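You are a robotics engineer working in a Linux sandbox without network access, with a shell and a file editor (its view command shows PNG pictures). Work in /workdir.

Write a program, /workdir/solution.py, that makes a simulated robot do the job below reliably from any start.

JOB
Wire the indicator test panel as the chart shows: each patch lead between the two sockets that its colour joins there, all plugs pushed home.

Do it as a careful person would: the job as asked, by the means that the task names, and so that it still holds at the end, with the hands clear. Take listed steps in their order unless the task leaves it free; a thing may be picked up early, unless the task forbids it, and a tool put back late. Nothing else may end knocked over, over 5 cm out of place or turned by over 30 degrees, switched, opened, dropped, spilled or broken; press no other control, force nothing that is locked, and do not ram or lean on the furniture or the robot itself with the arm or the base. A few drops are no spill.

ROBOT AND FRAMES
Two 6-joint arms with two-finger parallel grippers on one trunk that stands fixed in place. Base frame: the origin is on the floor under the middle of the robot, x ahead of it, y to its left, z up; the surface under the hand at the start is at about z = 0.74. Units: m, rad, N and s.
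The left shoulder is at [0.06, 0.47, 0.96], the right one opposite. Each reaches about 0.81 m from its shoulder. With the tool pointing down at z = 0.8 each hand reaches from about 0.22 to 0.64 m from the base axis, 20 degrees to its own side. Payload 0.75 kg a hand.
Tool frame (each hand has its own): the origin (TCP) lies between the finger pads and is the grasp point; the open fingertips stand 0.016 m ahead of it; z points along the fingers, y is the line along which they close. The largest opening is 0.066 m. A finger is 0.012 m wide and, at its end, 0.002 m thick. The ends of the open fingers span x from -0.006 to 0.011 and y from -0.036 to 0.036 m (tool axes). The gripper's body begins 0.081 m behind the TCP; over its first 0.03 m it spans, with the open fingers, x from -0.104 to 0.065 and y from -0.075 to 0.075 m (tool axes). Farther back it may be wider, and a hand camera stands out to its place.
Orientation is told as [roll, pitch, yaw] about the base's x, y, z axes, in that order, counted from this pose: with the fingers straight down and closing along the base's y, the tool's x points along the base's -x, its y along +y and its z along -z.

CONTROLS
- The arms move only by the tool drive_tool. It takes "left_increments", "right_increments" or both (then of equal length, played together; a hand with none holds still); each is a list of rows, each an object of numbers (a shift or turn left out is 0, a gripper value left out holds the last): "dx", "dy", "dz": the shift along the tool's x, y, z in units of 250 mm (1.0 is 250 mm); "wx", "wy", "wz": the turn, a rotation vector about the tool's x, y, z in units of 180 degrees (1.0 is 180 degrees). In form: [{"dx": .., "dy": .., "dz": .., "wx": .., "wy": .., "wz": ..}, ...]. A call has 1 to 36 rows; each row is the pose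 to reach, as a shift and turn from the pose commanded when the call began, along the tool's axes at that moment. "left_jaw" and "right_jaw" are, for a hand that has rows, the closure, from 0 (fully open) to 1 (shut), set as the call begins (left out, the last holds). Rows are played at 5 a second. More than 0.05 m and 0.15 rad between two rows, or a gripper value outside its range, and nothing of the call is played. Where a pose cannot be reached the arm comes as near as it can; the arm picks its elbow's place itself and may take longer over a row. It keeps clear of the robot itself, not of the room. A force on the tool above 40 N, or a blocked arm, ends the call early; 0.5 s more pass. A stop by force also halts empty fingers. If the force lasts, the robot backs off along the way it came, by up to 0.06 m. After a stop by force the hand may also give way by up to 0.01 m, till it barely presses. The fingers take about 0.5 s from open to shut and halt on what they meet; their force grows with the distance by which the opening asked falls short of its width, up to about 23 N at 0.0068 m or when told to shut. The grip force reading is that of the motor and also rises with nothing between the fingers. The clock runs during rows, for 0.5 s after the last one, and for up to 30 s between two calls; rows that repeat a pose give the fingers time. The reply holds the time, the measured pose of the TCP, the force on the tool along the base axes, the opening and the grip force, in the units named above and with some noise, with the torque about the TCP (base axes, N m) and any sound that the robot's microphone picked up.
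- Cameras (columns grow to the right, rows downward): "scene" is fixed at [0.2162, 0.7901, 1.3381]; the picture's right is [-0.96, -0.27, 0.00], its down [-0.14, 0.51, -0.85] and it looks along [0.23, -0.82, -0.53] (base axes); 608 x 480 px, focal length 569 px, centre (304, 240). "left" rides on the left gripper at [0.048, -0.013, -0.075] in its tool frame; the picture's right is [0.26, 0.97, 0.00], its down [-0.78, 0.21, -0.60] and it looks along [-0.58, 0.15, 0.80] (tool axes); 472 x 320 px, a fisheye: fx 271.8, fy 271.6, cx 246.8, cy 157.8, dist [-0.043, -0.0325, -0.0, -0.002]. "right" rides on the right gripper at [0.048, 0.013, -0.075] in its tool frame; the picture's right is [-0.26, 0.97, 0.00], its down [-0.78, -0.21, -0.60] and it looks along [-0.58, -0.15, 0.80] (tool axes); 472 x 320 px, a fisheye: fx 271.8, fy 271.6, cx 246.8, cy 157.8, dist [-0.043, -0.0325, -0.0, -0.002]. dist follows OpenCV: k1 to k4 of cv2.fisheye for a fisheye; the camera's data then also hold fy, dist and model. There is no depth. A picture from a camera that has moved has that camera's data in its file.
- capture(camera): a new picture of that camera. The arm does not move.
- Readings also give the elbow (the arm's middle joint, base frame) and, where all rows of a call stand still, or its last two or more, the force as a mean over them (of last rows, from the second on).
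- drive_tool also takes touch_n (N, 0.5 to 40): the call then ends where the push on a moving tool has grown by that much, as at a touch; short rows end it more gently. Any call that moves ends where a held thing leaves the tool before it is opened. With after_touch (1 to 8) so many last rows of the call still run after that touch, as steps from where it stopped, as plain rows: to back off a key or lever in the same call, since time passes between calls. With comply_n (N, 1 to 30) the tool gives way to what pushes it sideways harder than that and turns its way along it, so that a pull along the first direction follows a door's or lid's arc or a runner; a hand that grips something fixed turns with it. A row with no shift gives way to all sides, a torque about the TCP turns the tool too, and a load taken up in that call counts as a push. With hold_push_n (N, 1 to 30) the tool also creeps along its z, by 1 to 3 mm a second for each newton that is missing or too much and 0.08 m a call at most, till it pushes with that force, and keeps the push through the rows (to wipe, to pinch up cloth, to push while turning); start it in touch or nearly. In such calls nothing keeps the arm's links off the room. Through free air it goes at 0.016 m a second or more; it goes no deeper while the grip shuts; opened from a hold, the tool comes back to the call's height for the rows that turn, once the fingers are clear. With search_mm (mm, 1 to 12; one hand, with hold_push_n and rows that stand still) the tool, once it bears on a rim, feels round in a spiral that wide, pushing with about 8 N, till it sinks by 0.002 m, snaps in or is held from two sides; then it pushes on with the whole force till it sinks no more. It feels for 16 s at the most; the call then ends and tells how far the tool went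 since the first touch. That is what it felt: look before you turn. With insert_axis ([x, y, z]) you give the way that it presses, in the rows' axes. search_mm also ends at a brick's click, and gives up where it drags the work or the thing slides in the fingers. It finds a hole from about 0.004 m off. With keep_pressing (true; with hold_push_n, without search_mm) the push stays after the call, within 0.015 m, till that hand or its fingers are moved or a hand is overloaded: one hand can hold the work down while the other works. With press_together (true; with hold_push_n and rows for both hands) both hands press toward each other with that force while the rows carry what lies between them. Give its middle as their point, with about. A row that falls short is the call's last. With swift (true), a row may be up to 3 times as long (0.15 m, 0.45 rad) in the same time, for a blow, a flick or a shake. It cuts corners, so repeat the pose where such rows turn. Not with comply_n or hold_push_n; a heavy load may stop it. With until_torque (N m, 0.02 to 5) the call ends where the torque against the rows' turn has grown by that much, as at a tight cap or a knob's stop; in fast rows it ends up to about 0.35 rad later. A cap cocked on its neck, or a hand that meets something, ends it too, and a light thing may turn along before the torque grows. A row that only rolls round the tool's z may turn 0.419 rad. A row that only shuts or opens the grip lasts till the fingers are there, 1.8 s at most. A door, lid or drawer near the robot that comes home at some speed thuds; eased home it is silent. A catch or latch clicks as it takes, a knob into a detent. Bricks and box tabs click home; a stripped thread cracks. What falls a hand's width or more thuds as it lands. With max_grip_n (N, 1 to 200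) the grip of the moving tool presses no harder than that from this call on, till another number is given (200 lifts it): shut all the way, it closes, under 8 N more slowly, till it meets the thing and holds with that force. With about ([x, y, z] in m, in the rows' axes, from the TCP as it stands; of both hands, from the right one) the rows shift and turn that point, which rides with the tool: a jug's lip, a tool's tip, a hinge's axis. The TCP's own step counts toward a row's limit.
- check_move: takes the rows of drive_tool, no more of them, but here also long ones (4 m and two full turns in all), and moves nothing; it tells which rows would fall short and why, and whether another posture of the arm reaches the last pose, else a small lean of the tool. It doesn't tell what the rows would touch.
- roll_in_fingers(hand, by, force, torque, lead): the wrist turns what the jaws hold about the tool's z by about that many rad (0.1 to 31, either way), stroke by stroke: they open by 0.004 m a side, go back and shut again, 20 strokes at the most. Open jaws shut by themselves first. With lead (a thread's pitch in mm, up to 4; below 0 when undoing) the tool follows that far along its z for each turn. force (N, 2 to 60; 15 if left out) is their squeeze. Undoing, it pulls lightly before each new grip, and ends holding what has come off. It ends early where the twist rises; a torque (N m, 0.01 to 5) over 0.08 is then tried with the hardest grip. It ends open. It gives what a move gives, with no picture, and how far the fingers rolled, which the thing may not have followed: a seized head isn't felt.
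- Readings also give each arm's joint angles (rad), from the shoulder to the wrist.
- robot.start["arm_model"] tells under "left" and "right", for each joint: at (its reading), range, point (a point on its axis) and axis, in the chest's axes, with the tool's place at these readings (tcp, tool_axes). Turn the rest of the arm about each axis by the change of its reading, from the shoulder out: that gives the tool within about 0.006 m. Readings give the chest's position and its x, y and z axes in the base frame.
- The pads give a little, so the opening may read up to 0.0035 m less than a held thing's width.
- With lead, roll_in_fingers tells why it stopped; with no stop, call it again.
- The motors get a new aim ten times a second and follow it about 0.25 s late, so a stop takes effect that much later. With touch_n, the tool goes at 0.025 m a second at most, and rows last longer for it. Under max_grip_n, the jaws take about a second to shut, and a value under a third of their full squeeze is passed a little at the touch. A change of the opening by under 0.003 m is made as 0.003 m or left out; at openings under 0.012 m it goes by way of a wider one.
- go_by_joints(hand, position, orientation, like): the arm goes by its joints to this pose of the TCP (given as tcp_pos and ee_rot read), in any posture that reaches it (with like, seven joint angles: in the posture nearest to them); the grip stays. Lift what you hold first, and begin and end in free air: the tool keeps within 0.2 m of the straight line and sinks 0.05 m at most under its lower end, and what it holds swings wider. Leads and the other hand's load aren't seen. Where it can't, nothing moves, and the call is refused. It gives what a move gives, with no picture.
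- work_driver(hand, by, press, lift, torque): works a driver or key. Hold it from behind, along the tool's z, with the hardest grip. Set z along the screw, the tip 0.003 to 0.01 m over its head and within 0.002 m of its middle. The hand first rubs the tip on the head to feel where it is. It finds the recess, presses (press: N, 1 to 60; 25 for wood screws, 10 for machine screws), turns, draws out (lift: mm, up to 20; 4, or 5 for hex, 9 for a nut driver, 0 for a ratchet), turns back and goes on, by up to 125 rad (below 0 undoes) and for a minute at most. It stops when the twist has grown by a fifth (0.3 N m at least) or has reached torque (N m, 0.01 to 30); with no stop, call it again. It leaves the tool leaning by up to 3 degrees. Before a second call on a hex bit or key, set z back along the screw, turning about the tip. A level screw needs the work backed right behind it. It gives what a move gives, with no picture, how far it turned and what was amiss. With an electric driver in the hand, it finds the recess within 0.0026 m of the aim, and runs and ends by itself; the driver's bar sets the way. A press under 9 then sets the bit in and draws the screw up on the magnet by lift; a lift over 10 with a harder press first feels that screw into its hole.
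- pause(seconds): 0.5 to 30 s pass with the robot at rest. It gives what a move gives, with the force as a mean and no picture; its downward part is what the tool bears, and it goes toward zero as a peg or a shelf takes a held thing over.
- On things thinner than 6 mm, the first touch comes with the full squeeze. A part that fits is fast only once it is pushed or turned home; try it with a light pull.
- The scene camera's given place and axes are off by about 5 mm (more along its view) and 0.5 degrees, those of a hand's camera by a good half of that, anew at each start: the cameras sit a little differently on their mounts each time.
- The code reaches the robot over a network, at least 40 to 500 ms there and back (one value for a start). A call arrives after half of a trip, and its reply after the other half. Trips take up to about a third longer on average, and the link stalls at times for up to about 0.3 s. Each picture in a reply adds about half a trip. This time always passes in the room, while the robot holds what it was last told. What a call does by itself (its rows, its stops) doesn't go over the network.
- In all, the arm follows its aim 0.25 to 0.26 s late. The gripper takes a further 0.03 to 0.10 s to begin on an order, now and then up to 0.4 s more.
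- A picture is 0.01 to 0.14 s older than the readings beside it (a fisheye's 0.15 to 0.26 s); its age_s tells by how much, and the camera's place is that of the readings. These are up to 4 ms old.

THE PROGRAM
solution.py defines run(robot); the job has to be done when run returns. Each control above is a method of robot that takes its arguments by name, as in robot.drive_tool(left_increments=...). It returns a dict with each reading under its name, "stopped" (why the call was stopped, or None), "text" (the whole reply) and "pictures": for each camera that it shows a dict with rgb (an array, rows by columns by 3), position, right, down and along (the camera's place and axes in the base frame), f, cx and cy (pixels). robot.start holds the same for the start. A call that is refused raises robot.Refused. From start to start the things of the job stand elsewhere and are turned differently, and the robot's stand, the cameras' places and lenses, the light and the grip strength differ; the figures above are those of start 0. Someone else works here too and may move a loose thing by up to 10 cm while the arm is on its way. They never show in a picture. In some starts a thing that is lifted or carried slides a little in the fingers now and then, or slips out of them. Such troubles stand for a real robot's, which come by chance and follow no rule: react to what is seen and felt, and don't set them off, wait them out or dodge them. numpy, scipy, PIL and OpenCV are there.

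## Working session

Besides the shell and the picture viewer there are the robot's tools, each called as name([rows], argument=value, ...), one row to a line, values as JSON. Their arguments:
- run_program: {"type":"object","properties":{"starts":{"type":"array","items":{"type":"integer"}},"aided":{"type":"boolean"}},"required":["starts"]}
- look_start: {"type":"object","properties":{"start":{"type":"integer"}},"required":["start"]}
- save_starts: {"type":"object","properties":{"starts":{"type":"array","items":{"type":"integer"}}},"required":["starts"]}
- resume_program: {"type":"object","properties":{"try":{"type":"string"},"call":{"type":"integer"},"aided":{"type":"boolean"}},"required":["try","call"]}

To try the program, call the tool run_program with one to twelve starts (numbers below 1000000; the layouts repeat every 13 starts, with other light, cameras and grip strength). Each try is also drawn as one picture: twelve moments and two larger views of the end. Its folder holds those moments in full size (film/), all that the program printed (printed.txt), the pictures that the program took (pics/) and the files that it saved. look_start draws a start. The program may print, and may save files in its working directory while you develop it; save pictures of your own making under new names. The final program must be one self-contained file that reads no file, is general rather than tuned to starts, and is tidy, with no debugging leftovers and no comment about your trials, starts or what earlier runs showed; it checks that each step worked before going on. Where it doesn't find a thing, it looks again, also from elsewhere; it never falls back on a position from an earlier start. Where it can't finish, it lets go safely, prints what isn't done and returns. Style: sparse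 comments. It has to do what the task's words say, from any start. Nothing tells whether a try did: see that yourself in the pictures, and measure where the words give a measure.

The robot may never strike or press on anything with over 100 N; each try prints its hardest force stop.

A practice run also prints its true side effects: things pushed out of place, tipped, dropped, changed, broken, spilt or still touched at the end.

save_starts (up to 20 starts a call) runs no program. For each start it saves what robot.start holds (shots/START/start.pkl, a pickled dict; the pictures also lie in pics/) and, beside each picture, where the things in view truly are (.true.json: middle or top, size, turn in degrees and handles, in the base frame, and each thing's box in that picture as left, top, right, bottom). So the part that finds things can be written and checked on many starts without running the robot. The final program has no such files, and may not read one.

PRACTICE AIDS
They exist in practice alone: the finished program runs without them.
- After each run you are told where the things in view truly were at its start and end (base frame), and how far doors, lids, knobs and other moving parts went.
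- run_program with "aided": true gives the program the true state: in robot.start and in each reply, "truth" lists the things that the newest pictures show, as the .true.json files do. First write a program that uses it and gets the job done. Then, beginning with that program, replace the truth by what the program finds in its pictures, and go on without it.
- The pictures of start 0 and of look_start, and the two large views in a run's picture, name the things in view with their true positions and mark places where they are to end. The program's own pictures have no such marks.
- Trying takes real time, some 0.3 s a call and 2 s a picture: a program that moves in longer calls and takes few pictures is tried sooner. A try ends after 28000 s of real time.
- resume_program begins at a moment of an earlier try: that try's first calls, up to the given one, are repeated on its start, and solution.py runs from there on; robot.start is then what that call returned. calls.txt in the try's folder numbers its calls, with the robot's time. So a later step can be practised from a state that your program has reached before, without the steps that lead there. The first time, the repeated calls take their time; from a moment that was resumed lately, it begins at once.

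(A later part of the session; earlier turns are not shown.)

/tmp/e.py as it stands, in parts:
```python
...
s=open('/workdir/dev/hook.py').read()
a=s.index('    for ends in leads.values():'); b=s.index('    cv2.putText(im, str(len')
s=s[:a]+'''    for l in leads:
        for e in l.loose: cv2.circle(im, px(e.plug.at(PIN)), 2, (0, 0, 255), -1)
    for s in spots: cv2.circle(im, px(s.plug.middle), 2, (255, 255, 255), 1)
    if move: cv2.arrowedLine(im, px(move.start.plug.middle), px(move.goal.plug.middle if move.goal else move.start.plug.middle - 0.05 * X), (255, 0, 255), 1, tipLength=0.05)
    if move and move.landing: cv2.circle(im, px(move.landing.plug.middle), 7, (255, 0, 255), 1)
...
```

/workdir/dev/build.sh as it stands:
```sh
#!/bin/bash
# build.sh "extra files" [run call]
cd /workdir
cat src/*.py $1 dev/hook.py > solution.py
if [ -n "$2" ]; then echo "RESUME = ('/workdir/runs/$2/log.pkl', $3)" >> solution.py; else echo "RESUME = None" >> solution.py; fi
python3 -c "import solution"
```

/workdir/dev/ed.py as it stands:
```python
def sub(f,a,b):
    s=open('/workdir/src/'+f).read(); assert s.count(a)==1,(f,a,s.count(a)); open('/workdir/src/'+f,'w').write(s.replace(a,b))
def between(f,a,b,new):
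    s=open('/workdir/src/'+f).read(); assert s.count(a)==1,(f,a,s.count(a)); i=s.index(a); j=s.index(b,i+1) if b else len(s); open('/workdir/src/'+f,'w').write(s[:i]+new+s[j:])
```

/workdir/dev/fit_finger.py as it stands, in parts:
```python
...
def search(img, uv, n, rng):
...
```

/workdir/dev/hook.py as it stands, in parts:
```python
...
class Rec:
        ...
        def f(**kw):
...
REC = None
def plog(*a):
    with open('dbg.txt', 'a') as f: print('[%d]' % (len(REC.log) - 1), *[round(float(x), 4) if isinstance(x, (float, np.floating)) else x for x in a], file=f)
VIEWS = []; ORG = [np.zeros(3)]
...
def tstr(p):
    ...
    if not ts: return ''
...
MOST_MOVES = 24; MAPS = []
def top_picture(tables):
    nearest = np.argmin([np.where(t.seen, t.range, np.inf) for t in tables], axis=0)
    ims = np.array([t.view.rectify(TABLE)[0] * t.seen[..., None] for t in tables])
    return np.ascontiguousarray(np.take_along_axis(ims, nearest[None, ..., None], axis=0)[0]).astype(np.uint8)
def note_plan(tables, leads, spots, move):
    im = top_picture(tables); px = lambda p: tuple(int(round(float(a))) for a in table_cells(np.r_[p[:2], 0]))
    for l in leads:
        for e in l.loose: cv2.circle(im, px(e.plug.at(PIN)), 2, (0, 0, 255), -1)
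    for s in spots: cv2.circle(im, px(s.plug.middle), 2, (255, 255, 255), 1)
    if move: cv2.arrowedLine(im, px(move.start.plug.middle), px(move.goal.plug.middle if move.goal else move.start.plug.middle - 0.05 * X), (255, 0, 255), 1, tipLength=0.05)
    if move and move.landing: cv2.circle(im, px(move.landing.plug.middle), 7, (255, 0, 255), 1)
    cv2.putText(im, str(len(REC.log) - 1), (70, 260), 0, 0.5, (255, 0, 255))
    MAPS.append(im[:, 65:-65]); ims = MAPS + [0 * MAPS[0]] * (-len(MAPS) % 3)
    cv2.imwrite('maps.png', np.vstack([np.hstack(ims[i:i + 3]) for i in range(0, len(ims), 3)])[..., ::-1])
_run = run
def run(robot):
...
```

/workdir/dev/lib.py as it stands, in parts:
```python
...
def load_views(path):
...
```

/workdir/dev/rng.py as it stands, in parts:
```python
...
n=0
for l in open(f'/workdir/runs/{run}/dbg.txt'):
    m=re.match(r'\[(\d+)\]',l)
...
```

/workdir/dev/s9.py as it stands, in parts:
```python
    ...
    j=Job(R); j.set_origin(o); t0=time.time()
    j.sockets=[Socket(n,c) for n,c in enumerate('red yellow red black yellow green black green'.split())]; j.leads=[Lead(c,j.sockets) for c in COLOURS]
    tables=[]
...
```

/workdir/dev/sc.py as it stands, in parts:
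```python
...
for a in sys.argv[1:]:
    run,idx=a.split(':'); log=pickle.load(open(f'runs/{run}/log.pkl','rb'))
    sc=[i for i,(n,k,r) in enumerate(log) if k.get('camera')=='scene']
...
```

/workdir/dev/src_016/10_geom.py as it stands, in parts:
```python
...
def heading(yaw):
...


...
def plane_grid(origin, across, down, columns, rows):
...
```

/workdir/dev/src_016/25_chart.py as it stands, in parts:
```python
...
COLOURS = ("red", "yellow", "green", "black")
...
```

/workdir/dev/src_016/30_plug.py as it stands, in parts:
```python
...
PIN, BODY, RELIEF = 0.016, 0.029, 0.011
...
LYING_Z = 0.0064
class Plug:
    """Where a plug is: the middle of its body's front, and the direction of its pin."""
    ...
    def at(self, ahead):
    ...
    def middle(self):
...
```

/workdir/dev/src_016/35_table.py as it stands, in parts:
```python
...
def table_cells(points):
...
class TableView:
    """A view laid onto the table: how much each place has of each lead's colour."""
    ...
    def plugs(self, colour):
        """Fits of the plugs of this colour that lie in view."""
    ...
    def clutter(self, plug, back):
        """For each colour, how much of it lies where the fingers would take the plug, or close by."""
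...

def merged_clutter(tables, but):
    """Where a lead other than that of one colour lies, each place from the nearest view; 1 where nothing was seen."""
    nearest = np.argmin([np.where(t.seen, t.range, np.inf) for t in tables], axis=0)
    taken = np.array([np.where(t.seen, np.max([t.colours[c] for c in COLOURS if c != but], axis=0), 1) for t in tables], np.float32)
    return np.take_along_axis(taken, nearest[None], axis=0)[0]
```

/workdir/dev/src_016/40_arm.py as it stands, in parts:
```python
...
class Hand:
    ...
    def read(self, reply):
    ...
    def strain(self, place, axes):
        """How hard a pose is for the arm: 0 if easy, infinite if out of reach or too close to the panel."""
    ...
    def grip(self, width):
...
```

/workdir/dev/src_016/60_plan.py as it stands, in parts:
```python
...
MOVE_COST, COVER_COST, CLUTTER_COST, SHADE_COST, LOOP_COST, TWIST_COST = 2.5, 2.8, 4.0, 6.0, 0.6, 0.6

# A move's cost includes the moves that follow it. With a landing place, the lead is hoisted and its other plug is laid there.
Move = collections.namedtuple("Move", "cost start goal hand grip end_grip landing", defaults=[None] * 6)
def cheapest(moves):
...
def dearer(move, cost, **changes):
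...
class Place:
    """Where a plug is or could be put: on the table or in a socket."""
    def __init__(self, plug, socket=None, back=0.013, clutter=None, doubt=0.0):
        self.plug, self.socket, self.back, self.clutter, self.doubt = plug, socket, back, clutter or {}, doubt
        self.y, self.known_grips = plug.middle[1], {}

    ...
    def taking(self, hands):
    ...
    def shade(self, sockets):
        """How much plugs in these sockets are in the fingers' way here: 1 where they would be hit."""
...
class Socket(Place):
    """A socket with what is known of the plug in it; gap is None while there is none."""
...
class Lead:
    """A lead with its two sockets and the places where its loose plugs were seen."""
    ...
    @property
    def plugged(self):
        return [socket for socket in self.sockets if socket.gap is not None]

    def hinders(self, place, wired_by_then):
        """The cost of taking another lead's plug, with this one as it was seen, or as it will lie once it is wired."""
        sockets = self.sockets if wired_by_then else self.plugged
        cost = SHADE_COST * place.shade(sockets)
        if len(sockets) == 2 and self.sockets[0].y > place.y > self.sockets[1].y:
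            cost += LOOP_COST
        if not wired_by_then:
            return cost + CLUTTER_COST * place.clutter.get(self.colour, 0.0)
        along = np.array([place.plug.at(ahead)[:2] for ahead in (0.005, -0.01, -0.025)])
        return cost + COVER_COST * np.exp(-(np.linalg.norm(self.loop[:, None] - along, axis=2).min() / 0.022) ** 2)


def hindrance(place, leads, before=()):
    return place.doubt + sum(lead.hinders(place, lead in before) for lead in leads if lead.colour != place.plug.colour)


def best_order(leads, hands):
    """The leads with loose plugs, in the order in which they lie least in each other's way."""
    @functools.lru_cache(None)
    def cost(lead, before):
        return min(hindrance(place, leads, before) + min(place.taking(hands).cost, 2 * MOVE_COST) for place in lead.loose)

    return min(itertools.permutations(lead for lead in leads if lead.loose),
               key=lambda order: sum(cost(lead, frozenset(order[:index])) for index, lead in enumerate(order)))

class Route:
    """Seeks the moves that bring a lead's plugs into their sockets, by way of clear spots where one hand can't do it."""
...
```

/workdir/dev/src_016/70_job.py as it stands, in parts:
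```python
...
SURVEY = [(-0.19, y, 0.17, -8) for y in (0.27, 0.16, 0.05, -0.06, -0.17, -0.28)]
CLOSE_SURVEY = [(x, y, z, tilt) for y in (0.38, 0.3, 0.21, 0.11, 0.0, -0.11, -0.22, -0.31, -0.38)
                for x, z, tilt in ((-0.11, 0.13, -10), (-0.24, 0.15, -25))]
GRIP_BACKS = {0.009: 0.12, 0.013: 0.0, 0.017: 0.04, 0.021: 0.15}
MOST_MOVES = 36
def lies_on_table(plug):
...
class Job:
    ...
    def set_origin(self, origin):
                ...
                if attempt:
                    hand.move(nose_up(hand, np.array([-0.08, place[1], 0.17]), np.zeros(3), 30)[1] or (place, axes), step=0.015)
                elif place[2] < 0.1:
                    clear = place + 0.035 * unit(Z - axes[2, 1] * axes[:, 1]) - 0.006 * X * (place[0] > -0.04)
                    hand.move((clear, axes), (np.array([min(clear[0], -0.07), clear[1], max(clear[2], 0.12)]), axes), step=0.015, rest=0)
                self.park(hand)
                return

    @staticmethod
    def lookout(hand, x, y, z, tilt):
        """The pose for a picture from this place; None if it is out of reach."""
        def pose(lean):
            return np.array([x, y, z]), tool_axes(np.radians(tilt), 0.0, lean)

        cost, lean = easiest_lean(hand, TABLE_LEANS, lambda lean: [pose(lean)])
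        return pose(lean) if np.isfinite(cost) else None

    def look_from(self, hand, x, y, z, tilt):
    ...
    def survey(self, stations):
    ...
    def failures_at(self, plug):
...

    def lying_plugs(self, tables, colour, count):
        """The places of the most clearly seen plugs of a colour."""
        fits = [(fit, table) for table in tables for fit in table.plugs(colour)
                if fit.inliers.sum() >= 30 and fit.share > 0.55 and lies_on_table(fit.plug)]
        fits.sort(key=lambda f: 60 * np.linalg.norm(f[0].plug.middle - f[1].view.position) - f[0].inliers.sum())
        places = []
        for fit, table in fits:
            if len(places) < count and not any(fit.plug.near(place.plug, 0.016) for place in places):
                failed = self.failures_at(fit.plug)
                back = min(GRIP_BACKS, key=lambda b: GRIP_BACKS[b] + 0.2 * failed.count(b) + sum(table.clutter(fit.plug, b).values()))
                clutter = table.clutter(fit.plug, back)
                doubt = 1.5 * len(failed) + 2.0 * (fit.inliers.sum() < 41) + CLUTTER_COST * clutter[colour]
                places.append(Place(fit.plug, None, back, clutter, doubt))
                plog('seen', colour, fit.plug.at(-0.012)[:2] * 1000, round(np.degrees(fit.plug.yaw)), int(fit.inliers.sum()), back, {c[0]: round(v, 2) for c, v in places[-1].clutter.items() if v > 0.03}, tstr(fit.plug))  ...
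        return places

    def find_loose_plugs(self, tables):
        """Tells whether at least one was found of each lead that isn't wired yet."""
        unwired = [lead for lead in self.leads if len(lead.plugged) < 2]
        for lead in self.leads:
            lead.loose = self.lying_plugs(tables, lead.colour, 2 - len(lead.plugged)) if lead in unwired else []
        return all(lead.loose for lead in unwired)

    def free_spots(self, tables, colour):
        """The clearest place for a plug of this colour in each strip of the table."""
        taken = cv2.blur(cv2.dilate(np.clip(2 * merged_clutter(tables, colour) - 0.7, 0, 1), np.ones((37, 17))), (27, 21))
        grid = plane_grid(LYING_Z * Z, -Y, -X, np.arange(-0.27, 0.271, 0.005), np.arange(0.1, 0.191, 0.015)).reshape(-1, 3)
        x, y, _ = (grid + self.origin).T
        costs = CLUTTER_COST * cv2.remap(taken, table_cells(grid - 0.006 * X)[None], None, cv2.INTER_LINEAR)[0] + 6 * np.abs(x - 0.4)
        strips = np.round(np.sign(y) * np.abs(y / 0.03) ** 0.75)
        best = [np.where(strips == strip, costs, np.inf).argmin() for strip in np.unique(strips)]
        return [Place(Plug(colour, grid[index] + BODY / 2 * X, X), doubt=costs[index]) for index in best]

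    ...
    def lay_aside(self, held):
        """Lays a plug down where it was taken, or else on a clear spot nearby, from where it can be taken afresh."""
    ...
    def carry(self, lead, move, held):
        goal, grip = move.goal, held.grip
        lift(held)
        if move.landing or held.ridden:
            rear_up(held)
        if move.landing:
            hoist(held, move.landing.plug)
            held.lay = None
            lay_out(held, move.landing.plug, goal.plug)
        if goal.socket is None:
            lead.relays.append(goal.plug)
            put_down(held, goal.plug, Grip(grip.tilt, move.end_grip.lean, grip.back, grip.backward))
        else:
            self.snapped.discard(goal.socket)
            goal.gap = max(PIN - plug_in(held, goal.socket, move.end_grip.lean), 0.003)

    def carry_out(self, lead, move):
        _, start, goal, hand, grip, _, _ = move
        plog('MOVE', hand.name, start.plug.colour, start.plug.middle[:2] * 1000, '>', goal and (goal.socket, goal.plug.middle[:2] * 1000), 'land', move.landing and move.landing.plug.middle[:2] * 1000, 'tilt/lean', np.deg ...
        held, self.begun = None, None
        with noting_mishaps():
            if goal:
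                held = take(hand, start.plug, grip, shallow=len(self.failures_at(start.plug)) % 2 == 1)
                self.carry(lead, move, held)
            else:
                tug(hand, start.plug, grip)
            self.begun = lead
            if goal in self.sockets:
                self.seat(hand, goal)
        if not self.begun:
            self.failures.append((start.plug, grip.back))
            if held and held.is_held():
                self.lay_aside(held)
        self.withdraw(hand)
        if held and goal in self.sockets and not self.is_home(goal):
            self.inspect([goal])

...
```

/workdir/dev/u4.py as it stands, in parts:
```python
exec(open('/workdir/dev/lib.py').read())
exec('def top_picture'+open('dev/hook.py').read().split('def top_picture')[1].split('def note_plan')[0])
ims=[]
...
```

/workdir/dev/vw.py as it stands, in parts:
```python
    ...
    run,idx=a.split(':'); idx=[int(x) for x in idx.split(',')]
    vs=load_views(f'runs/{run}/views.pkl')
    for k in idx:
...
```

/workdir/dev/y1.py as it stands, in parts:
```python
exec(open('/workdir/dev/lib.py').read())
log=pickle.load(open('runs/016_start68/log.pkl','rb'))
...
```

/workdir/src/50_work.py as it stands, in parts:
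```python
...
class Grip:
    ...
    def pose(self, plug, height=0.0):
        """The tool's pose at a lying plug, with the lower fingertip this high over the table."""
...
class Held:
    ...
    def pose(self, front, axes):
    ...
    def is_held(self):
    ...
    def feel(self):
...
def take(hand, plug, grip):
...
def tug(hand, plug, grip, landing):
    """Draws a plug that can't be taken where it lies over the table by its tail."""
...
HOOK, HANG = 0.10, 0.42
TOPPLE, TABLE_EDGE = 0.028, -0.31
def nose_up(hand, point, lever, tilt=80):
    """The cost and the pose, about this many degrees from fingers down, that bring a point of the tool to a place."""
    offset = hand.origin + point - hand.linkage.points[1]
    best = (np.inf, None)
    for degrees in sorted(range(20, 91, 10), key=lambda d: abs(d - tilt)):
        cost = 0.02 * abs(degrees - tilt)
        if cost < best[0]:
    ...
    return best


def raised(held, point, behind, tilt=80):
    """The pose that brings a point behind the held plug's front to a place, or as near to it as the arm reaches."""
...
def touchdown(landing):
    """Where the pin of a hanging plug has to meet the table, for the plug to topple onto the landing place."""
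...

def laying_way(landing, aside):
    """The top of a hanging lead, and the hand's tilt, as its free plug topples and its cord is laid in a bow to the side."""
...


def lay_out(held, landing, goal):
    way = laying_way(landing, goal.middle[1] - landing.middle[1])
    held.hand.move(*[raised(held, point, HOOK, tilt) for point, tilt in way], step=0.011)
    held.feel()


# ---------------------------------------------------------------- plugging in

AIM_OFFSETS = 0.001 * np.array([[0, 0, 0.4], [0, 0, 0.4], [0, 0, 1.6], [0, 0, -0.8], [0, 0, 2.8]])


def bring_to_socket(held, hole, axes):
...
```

```bash
cd /workdir; python3 - <<'E'
exec(open('/workdir/dev/ed.py').read())
W='50_work.py'; P='60_plan.py'; J='70_job.py'
between(W,'def laying_way(landing, aside):','# ---------------------------------------------------------------- plugging in','''def lay_out(held, landing, goal):
    """Lowers a hanging lead so that its free plug lies pin forward, and lays the cord in a bow toward the goal."""
    start = touchdown(landing)
    back, aside = -min(0.17, start[0] - TABLE_EDGE), goal.middle[1] - start[1]
    way = (((0, 0, HANG + 0.005), 80), ((0.6 * back, 0, HANG + 0.5 * back), 80), ((back, 0, HANG + 0.88 * back), 70),
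           ((back - 0.02, 0.6 * aside, 0.16), 50), ((back, aside, 0.11), 30))
    held.hand.move(*[raised(held, start + offset, HOOK, tilt) for offset, tilt in way], step=0.011)
    held.feel()


''')
sub(W,'sorted(range(20, 91, 10), key','sorted((20, 30, 40, 50, 60, 70, 80, 85, 90), key')

sub(P,'''# A move's cost includes the moves that follow it. With a landing place, the lead is hoisted and its other plug is laid there.''',
'''# A move's cost includes the moves that follow it. With a goal and a landing place, the lead is hoisted and its other plug
# is laid there; with a landing place alone, the plug is tugged there.''')
sub(P,'''        self.y, self.known_grips = plug.middle[1], {}''','''        self.y, self.known_grips, self.tails = plug.middle[1], {}, []''')

sub(J,'''GRIP_BACKS = {0.009: 0.12, 0.013: 0.0, 0.017: 0.04, 0.021: 0.15}''','''# The cost of gripping a plug so far behind its front.
BODY_GRIPS = {0.009: 0.45, 0.013: 0.0, 0.017: 0.15, 0.021: 0.55}
TAIL_GRIPS = {0.035: 0.0, 0.048: 0.15, 0.062: 0.5}''')
between(J,'    def lying_plugs(self, tables, colour, count):','    def find_loose_plugs','''    def plugged(self):
        return [socket for socket in self.sockets if socket.gap is not None]

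    def holds(self, lead, fit, table, backs):
        """A lying plug's place for each way to grip it, the best first."""
        failed, places = self.failures_at(fit.plug), []
        for back, cost in backs.items():
            place = Place(fit.plug, None, back, table.clutter(fit.plug, back))
            place.doubt = (cost + 1.5 * len(failed) + 0.8 * failed.count(back) + 2.0 * (fit.inliers.sum() < 41)
                           + CLUTTER_COST * place.clutter[lead.colour] + SHADE_COST * place.shade(lead.plugged))
            places.append(place)
        return sorted(places, key=lambda place: hindrance(place, self.leads))

    def lying_plugs(self, tables, lead):
        """The places of a lead's loose plugs, as far as they are clearly seen."""
        fits = [(fit, table) for table in tables for fit in table.plugs(lead.colour)
                if fit.inliers.sum() >= 30 and fit.share > 0.55 and lies_on_table(fit.plug)]
        fits.sort(key=lambda f: 60 * np.linalg.norm(f[0].plug.middle - f[1].view.position) - f[0].inliers.sum())
        places = []
        for fit, table in fits:
            if len(places) + len(lead.plugged) < 2 and not any(fit.plug.near(place.plug, 0.016) for place in places):
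                places.append(self.holds(lead, fit, table, BODY_GRIPS)[0])
                places[-1].tails = self.holds(lead, fit, table, TAIL_GRIPS)
                plog('seen', lead.colour, fit.plug.at(-0.012)[:2] * 1000, round(np.degrees(fit.plug.yaw)), int(fit.inliers.sum()), places[-1].back, {c[0]: round(v, 2) for c, v in places[-1].clutter.items() if v > 0.03}, tstr(fit.plug))  #DBG
        return places

''')
sub(J,'self.lying_plugs(tables, lead.colour, 2 - len(lead.plugged))','self.lying_plugs(tables, lead)')
between(J,'    def free_spots(self, tables, colour):','    @staticmethod\n    def seating','''    def free_spots(self, crowding, colour):
        """The clearest place for a plug of this colour in each strip of the table."""
        grid = plane_grid(LYING_Z * Z, -Y, -X, np.arange(-0.27, 0.271, 0.005), np.arange(0.1, 0.191, 0.015)).reshape(-1, 3)
        x, y, _ = (grid + self.origin).T
        costs = CLUTTER_COST * crowding(grid - 0.006 * X) + 6 * np.abs(x - 0.4)
        strips = np.round(np.sign(y) * np.abs(y / 0.03) ** 0.75)
        best = [np.where(strips == strip, costs, np.inf).argmin() for strip in np.unique(strips)]
        return [Place(Plug(colour, grid[index] + BODY / 2 * X, X), doubt=costs[index]) for index in best]

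    def tugs(self, crowding, tail):
        """The moves that draw a plug by its tail into the open."""
        move, plug = tail.taking(self.hands), tail.plug
        for distance, yaw in itertools.product((0.04, 0.07), np.radians(range(0, 360, 30))) if move.start else ():
            shift = distance * heading(yaw)
            landing = Place(Plug(plug.colour, plug.front + shift, plug.axis))
            swept = plug.at(-tail.back) + np.outer((0.25, 0.5, 0.75, 1.0), shift)
            if lies_on_table(landing.plug) and np.isfinite(move.hand.strain(*move.grip.pose(landing.plug))):
                cost = (CLUTTER_COST * (crowding(landing.plug.middle[None])[0] + crowding(swept).mean())
                        + SHADE_COST * landing.shade(self.plugged()) + 15 * abs(landing.plug.middle[0] + 0.14)
                        + 1.5 * len(self.failures_at(landing.plug)) + min(landing.taking(self.hands).cost, 2 * MOVE_COST))
                yield dearer(move, hindrance(tail, self.leads) + cost, landing=landing)

    def next_move(self, closely):
        """The lead to work on and its next move, or None."""
        tables = self.survey(SURVEY)
        if not self.find_loose_plugs(tables) or closely:
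            tables += self.survey(CLOSE_SURVEY)
            self.find_loose_plugs(tables)
        for lead in sorted(best_order(self.leads, self.hands), key=lambda lead: not (lead.plugged or lead is self.begun)):
            crowding = crowding_of(tables, lead.colour)
            self.spots = self.free_spots(crowding, lead.colour)
            route = Route(lead, self.hands, self.spots)
            move = cheapest(dearer(route.next_move(place), hindrance(place, self.leads))
                            for place in lead.loose if place.shade(self.plugged()) < 1)
            plog('PLAN', ''.join(l.colour[0] for l in best_order(self.leads, self.hands)), lead.colour, move.cost, [round(float(hindrance(p, self.leads)), 1) for p in lead.loose], ' '.join('%s%.1f' % ((s.plug.middle[:2] * 100).round().astype(int), s.doubt) for s in self.spots))  #DBG
            if not move.start or len(self.failures_at(move.start.plug)) % 3 == 2:
                tails = [tail for place in lead.loose for tail in place.tails if tail.shade(self.plugged()) < 1]
                tugging = cheapest(tugging for tail in tails for tugging in self.tugs(crowding, tail))
                move = tugging if tugging.start else move
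            if move.start:
                note_plan(tables, self.leads, self.spots, move)  #DBG
                return lead, move
        return None

''')
sub(J,'''        _, start, goal, hand, grip, _, _ = move''','''        _, start, goal, hand, grip, _, landing = move''')
sub(J,'''                held = take(hand, start.plug, grip, shallow=len(self.failures_at(start.plug)) % 2 == 1)''','''                held = take(hand, start.plug, grip)''')
sub(J,'''                tug(hand, start.plug, grip)
''','''                tug(hand, start.plug, grip, landing.plug)
''')
sub(J,'''        if not self.begun:
            self.failures.append((start.plug, grip.back))
            if held and held.is_held():
                self.lay_aside(held)
''','''        if not (self.begun and goal):
            self.failures.append((start.plug, grip.back))
        if held and held.is_held() and not self.begun:
            self.lay_aside(held)
''')
sub(J,'''            held.lay = None
            lay_out(held, move.landing.plug, goal.plug)
''','''            self.spots = [spot for spot in self.spots if abs(spot.y - move.landing.y) > 0.04]
        held.lay = None
        if move.landing:
            lay_out(held, move.landing.plug, goal.plug)
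''')
between('35_table.py','def merged_clutter(tables, but):',None,'''def crowding_of(tables, but):
    """A function that tells how close points are to leads other than that of one colour, or to unseen places."""
    nearest = np.argmin([np.where(t.seen, t.range, np.inf) for t in tables], axis=0)
    taken = np.array([np.where(t.seen, np.max([t.colours[c] for c in COLOURS if c != but], axis=0), 1) for t in tables], np.float32)
    taken = np.clip(2 * np.take_along_axis(taken, nearest[None], axis=0)[0] - 0.7, 0, 1)
    near = cv2.blur(cv2.dilate(taken, np.ones((37, 17))), (27, 21))
    return lambda points: cv2.remap(near, table_cells(points)[None], None, cv2.INTER_LINEAR, borderValue=1)[0]
''')
E
grep -n 'def carry(self, lead' -A20 src/70_job.py
```

```text
273:    def carry(self, lead, move, held):
274-        goal, grip = move.goal, held.grip
275-        lift(held)
276-        if move.landing or held.ridden:
277-            rear_up(held)
278-        if move.landing:
279-            hoist(held, move.landing.plug)
280-            self.spots = [spot for spot in self.spots if abs(spot.y - move.landing.y) > 0.04]
281-        held.lay = None
282-        if move.landing:
283-            lay_out(held, move.landing.plug, goal.plug)
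284-        if goal.socket is None:
285-            lead.relays.append(goal.plug)
286-            put_down(held, goal.plug, Grip(grip.tilt, move.end_grip.lean, grip.back, grip.backward))
287-        else:
288-            self.snapped.discard(goal.socket)
289-            goal.gap = max(PIN - plug_in(held, goal.socket, move.end_grip.lean), 0.003)
290-
291-    def carry_out(self, lead, move):
292-        _, start, goal, hand, grip, _, landing = move
293-        plog('MOVE', hand.name, start.plug.colour, start.plug.middle[:2] * 1000, '>', goal and (goal.socket, goal.plug.middle[:2] * 1000), 'land', move.landing and move.landing.plug.middle[:2] * 1000, 'tilt/lean', np.degrees([grip.tilt, grip.lean, move.end_grip.lean if goal else 0]), grip.back, grip.backward)  #DBG
```

```bash
cd /workdir; python3 - <<'E'
exec(open('/workdir/dev/ed.py').read())
J='70_job.py'
sub(J,'''            self.spots = [spot for spot in self.spots if abs(spot.y - move.landing.y) > 0.04]
        held.lay = None
        if move.landing:
''','''        held.lay = None
        if move.landing:
            self.spots = [spot for spot in self.spots if abs(spot.y - move.landing.y) > 0.04]
''')
sub(J,'''                tails = [tail for place in lead.loose for tail in place.tails if tail.shade(self.plugged()) < 1]
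                tugging = cheapest(tugging for tail in tails for tugging in self.tugs(crowding, tail))
''','''                tugging = cheapest(way for place in lead.loose for tail in place.tails[:2] for way in self.tugs(crowding, tail))
''')
s=open('/workdir/dev/hook.py').read()
s=s.replace("move.start.plug.middle - 0.05 * X","move.landing.plug.middle")
s=s.replace("    if move and move.landing:","    if move: cv2.circle(im, px(move.start.plug.at(-move.start.back)), 3, (255, 0, 255), -1)\n    if move and move.landing:")
open('/workdir/dev/hook.py','w').write(s)
E
cat dev/lib.py | head -40
cat > dev/y2.py <<'E'
exec(open('/workdir/dev/lib.py').read())
hook=open('dev/hook.py').read(); exec(hook[hook.index('def top_picture'):hook.index('_run = run')].replace("len(REC.log) - 1","KK").replace("'maps.png'","'view/a.png'"))
MAPS=[]
plog=lambda *a: print(*a[:7]) if a[0] in ('seen',) and a[1]==COL else None
for run,KK,pl,COL,nf in (('016_start69',538,(1,4,5,7,3),'black',2),('016_start69',620,(1,4,5,7,3),'black',2),('016_start76',679,(0,2,3,6,5,7,4),'yellow',0),('016_start76',710,(0,2,3,6,5,7,4),'yellow',0),('016_start76',741,(0,2,3,6,5,7,4),'yellow',0),('016_start77',435,(3,6,5,7),'red',0),('016_start77',466,(3,6,5,7),'red',0),('016_start67',192,(3,6),'red',0),('016_start67',317,(3,6),'red',0)):
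    log=pickle.load(open(f'runs/{run}/log.pkl','rb')); vs=load_views(f'runs/{run}/views.pkl')
    class R: start=log[0][2]
    o=[float(x) for x in re.search(r'origin \[(.*?)\]',open(f'runs/{run}/dbg.txt').read()).group(1).split()]
    j=Job(R); j.set_origin(np.array(o)/1000); t0=time.time()
    j.sockets=[Socket(n,c) for n,c in enumerate('red yellow red black yellow green black green'.split())]; j.leads=[Lead(c,j.sockets) for c in COLOURS]
    for n in pl: j.sockets[n].gap=0
    tables=[TableView(v[2]) for v in [v for v in vs if v[0]<=KK][-6:]]
    j.survey=lambda st: list(tables)
    j.begun=[l for l in j.leads if l.colour==COL][0]
    if nf: j.failures_at=lambda p,j=j: [0.013]*2 if p.colour==COL and abs(p.middle[1]+0.095)<0.015 else []
    lead,m=j.next_move(False)
    print(run,KK,round(time.time()-t0,1),'s',lead.colour,'goal',m.goal and m.goal.socket,m.hand.name,m.grip.back,round(m.cost,1),m.start.plug.middle[:2]*100,m.landing and m.landing.plug.middle[:2]*100)
E
sed -i '1a import re' dev/y2.py; python3 dev/y2.py
```

```text
import pickle, sys, glob, time
exec(''.join(open(f).read() for f in sorted(glob.glob('/workdir/src/*.py'))))
sys.path.insert(0,'/workdir/dev')
from mont import mont, overlay
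np.set_printoptions(precision=1, suppress=True, linewidth=200)
LOG={}
plog=lambda *a: None
tstr=lambda p: ""
def load_views(path):
    out=[]
    for i,n,d,P,A,w,t in pickle.load(open(path,'rb')):
        v=View.__new__(View)
        if 'rgb' not in d:
            if LOG.get('path')!=path: LOG.update(path=path,log=pickle.load(open(path.replace('views.pkl','log.pkl'),'rb')))
            v=View(LOG['log'][i][2]['pictures'][n]); v.__dict__.update(d)
            if n!='scene': v.clear[finger_mask(v.placed(A.T@(v.position-P),A.T@v.axes),w)]=0
        v.__dict__.update(d); out.append((i,n,v,P,A,w,t))
    return out
def crop(v, centre, half=60, scale=4, gain=1.0, im=None):
    u=np.round(v.project(centre)).astype(int); s=1 if im is None else im.shape[1]//v.rgb.shape[1]
    src=v.rgb if im is None else im
    pad=cv2.copyMakeBorder(src,400*s,400*s,400*s,400*s,cv2.BORDER_CONSTANT)
    c=pad[(u[1]-half+400)*s:(u[1]+half+400)*s,(u[0]-half+400)*s:(u[0]+half+400)*s]
    c=cv2.resize(c,(2*half*scale,)*2,interpolation=cv2.INTER_CUBIC)
    return np.clip(c[::-1,::-1]*float(gain),0,255).astype(np.uint8)
def load_fits(pattern, kind):
    out=[]
    for f in sorted(glob.glob(f'/workdir/runs/{pattern}/fits.pkl')):
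        for k,i,vd,gd,ex,t in pickle.load(open(f,'rb')):
            if k==kind:
                v=View.__new__(View); v.__dict__.update(vd); out.append((f.split('/')[-2][-2:],i,v,Plug(gd['colour'],gd['front'],gd['axis']),ex,t))
    return out
def show_fit(v,fit,half=60,scale=2.5):
    im=cv2.resize(v.rgb,None,fx=4,fy=4,interpolation=cv2.INTER_CUBIC)
    px,nm=plug_outline(v,fit.plug,plug_contour((v.position-fit.plug.front)@fit.plug.axis))
    for p,a,b in zip(px,fit.visible,fit.inliers):
        if a: cv2.circle(im,tuple(np.round(p*4+1.5).astype(int)),2,(255,255,255) if b else (255,0,255),-1)
    u=np.round(v.project(fit.plug.at(-0.017))*4).astype(int); h=half*4
    c=cv2.copyMakeBorder(im,1600,1600,1600,1600,0)[u[1]+1600-h:u[1]+1600+h,u[0]+1600-h:u[0]+1600+h]
    return np.ascontiguousarray(cv2.resize(c,(int(2*half*scale),)*2,interpolation=cv2.INTER_AREA)[::-1,::-1])
seen black [-154.2  -98.3] -51 55 0.017 {}
016_start69 538 6.3 s black goal None left 0.035 3.2 [-15.6  -9.6] [-13.6  -6.2]
seen black [-85.9 -94.5] -42 55 0.017 {'g': 0.1}
016_start69 620 7.1 s black goal None left 0.035 3.3 [-8.8 -9.3] [-14.8  -5.8]
seen yellow [-68.5 -11.5] 18 55 0.021 {'y': 0.7}
016_start76 679 1.3 s yellow goal 1 left 0.021 9.3 [-7.1 -1.2] None
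seen yellow [-24.8  25.2] 26 55 0.013 {'b': 1.3}
016_start76 710 3.2 s yellow goal None left 0.048 10.1 [-2.7  2.4] [-8.8  5.9]
seen yellow [-72.2  45.2] 54 55 0.009 {'b': 0.44}
016_start76 741 4.0 s yellow goal None left 0.035 7.2 [-7.4  4.3] [-13.4   7.8]
seen red [-20.   18.8] 44 55 0.021 {'r': 0.39, 'b': 0.97}
016_start77 435 3.8 s red goal None right 0.062 4.0 [-2.2  1.7] [-5.7 -4.4]
seen red [-38.2  55.3] 37 55 0.009 {'b': 0.45}
seen red [-73.2  50.1] 75 46 0.009 {'r': 0.44, 'b': 1.28}
016_start77 466 2.3 s red goal 2 left 0.009 17.8 [-7.4  4.8] [-14.5  24.5]
seen red [-41.1  67. ] 28 55 0.013 {'b': 0.19}
seen red [-54.9  32.7] 40 55 0.021 {'b': 1.06}
016_start67 192 2.0 s red goal 2 left 0.021 14.8 [-5.7  3.1] [-16.   18.5]
seen red [-33.9  23.4] -53 55 0.009 {'b': 0.46}
016_start67 317 2.1 s red goal None left 0.062 2.1 [-3.5  2.5] [-9.6  6. ]
```

View /workdir/view/a.png

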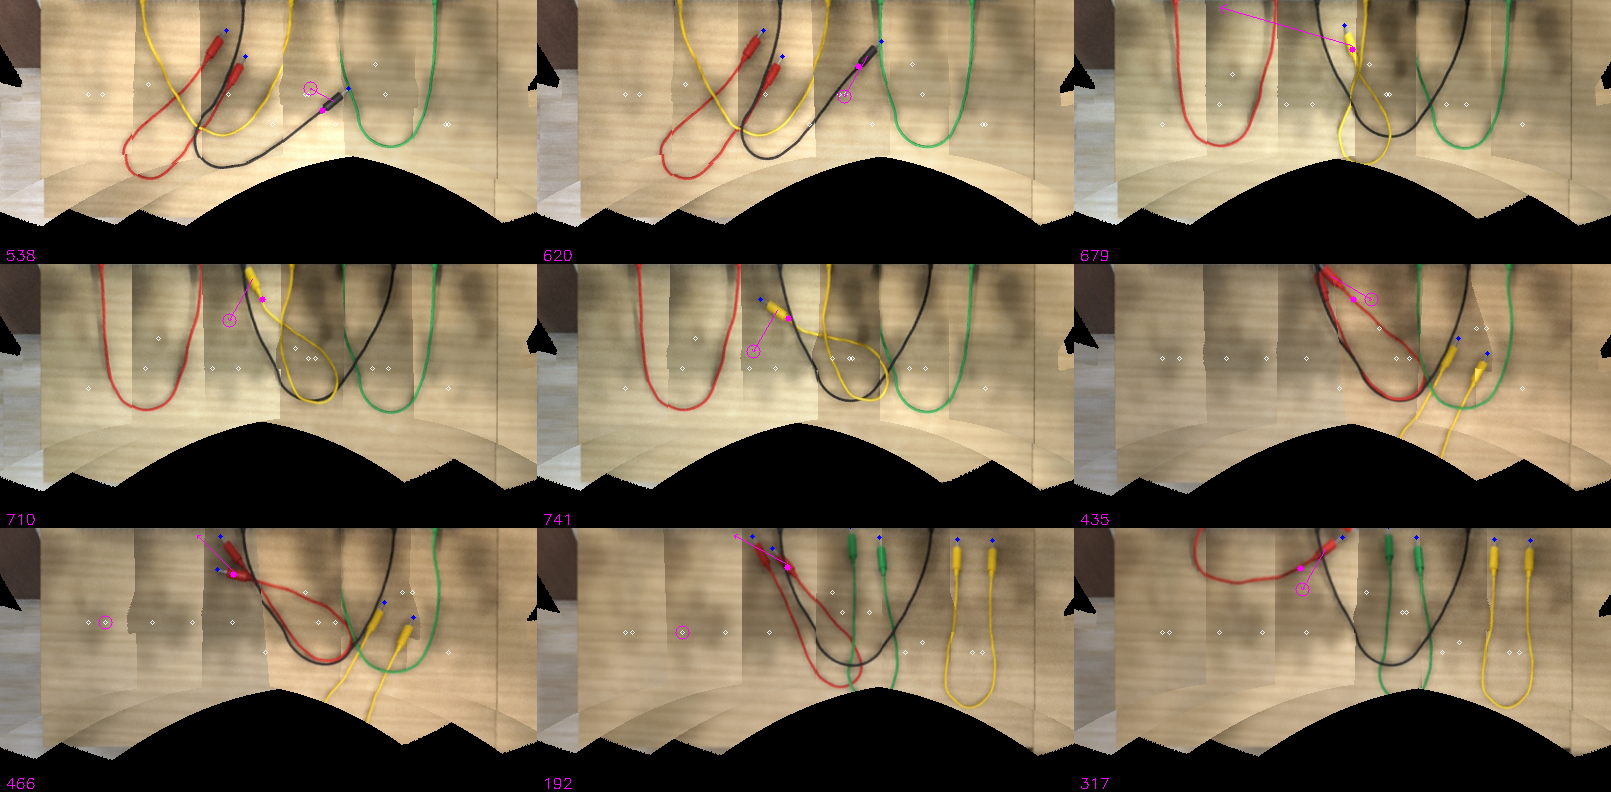

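```bash
cd /workdir; python3 - <<'E'
exec(open('/workdir/dev/ed.py').read())
J='70_job.py'
sub(J,'''        failed, places = self.failures_at(fit.plug), []
''','''        failed, places = [back for back in self.failures_at(fit.plug) if back in backs], []
''')
sub(J,'''            if not move.start or len(self.failures_at(move.start.plug)) % 3 == 2:
                tugging = cheapest(way for place in lead.loose for tail in place.tails[:2] for way in self.tugs(crowding, tail))
                move = tugging if tugging.start else move
''','''            trouble = hindrance(move.start, self.leads) if move.start else np.inf
            if trouble > MOVE_COST:
                tugging = cheapest(way for place in lead.loose for tail in place.tails[:2] for way in self.tugs(crowding, tail))
                plog('PLAN tug', trouble, tugging.cost)  #DBG
                move = tugging if tugging.cost + 1 < trouble else move
''')
sub(J,'''        if not (self.begun and goal):
            self.failures.append((start.plug, grip.back))
''','''        if not goal:
            self.failures += [(place.plug, grip.back) for place in (start, landing)]
        elif not self.begun:
            self.failures.append((start.plug, grip.back))
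''')
E
sed -i "s/if a\[0\] in ('seen',) and a\[1\]==COL/if a[0]=='PLAN tug'/" dev/y2.py; python3 dev/y2.py; python3 - <<'E'
import re,glob
hs=[]
for f in sorted(glob.glob('/workdir/runs/01[456]*/dbg.txt')):
    for l in open(f):
        m=re.search(r'PLAN \w+ \w+ \S+ \[(.*?)\]',l)
        if m: hs.append(min(float(x) for x in m.group(1).split(',')))
import numpy as np
print(np.histogram(hs,[0,1,2,2.5,3,4,5,6,20]))
E
```

```text
PLAN tug 3.15 0.17311971595171785
016_start69 538 5.9 s black goal None left 0.035 0.2 [-15.6  -9.6] [-13.6  -6.2]
PLAN tug 3.556062215566635 0.2627431284903279
016_start69 620 6.2 s black goal None left 0.035 0.3 [-8.8 -9.3] [-14.8  -5.8]
PLAN tug 6.068840474225393 4.103887017904684
016_start76 679 5.4 s yellow goal None left 0.048 4.1 [-7.1 -1.2] [-10.6  -7.3]
PLAN tug inf 10.124869698618394
016_start76 710 4.3 s yellow goal None left 0.048 10.1 [-2.7  2.4] [-8.8  5.9]
PLAN tug inf 7.246082089348072
016_start76 741 3.6 s yellow goal None left 0.035 7.2 [-7.4  4.3] [-13.4   7.8]
PLAN tug inf 4.0211824583299745
016_start77 435 4.0 s red goal None right 0.062 4.0 [-2.2  1.7] [-5.7 -4.4]
PLAN tug 10.978002452576145 6.836228743325652
016_start77 466 8.5 s red goal None right 0.062 6.8 [-7.4  4.8] [-13.4   8.3]
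PLAN tug 8.859139975915955 2.6160250435807146
016_start67 192 6.1 s red goal None left 0.062 2.6 [-4.3  6.6] [-10.4  10.1]
PLAN tug inf 2.088013560666816
016_start67 317 2.0 s red goal None left 0.062 2.1 [-3.5  2.5] [-9.6  6. ]
(array([78, 19,  9,  2,  7,  1,  3, 14]), array([ 0. ,  1. ,  2. ,  2.5,  3. ,  4. ,  5. ,  6. , 20. ]))
```

```bash
cd /workdir; dev/build.sh ""; rm -rf runs/00[1-9]_*/pics runs/01[0-3]_*/pics
```

```text
(no output)
```

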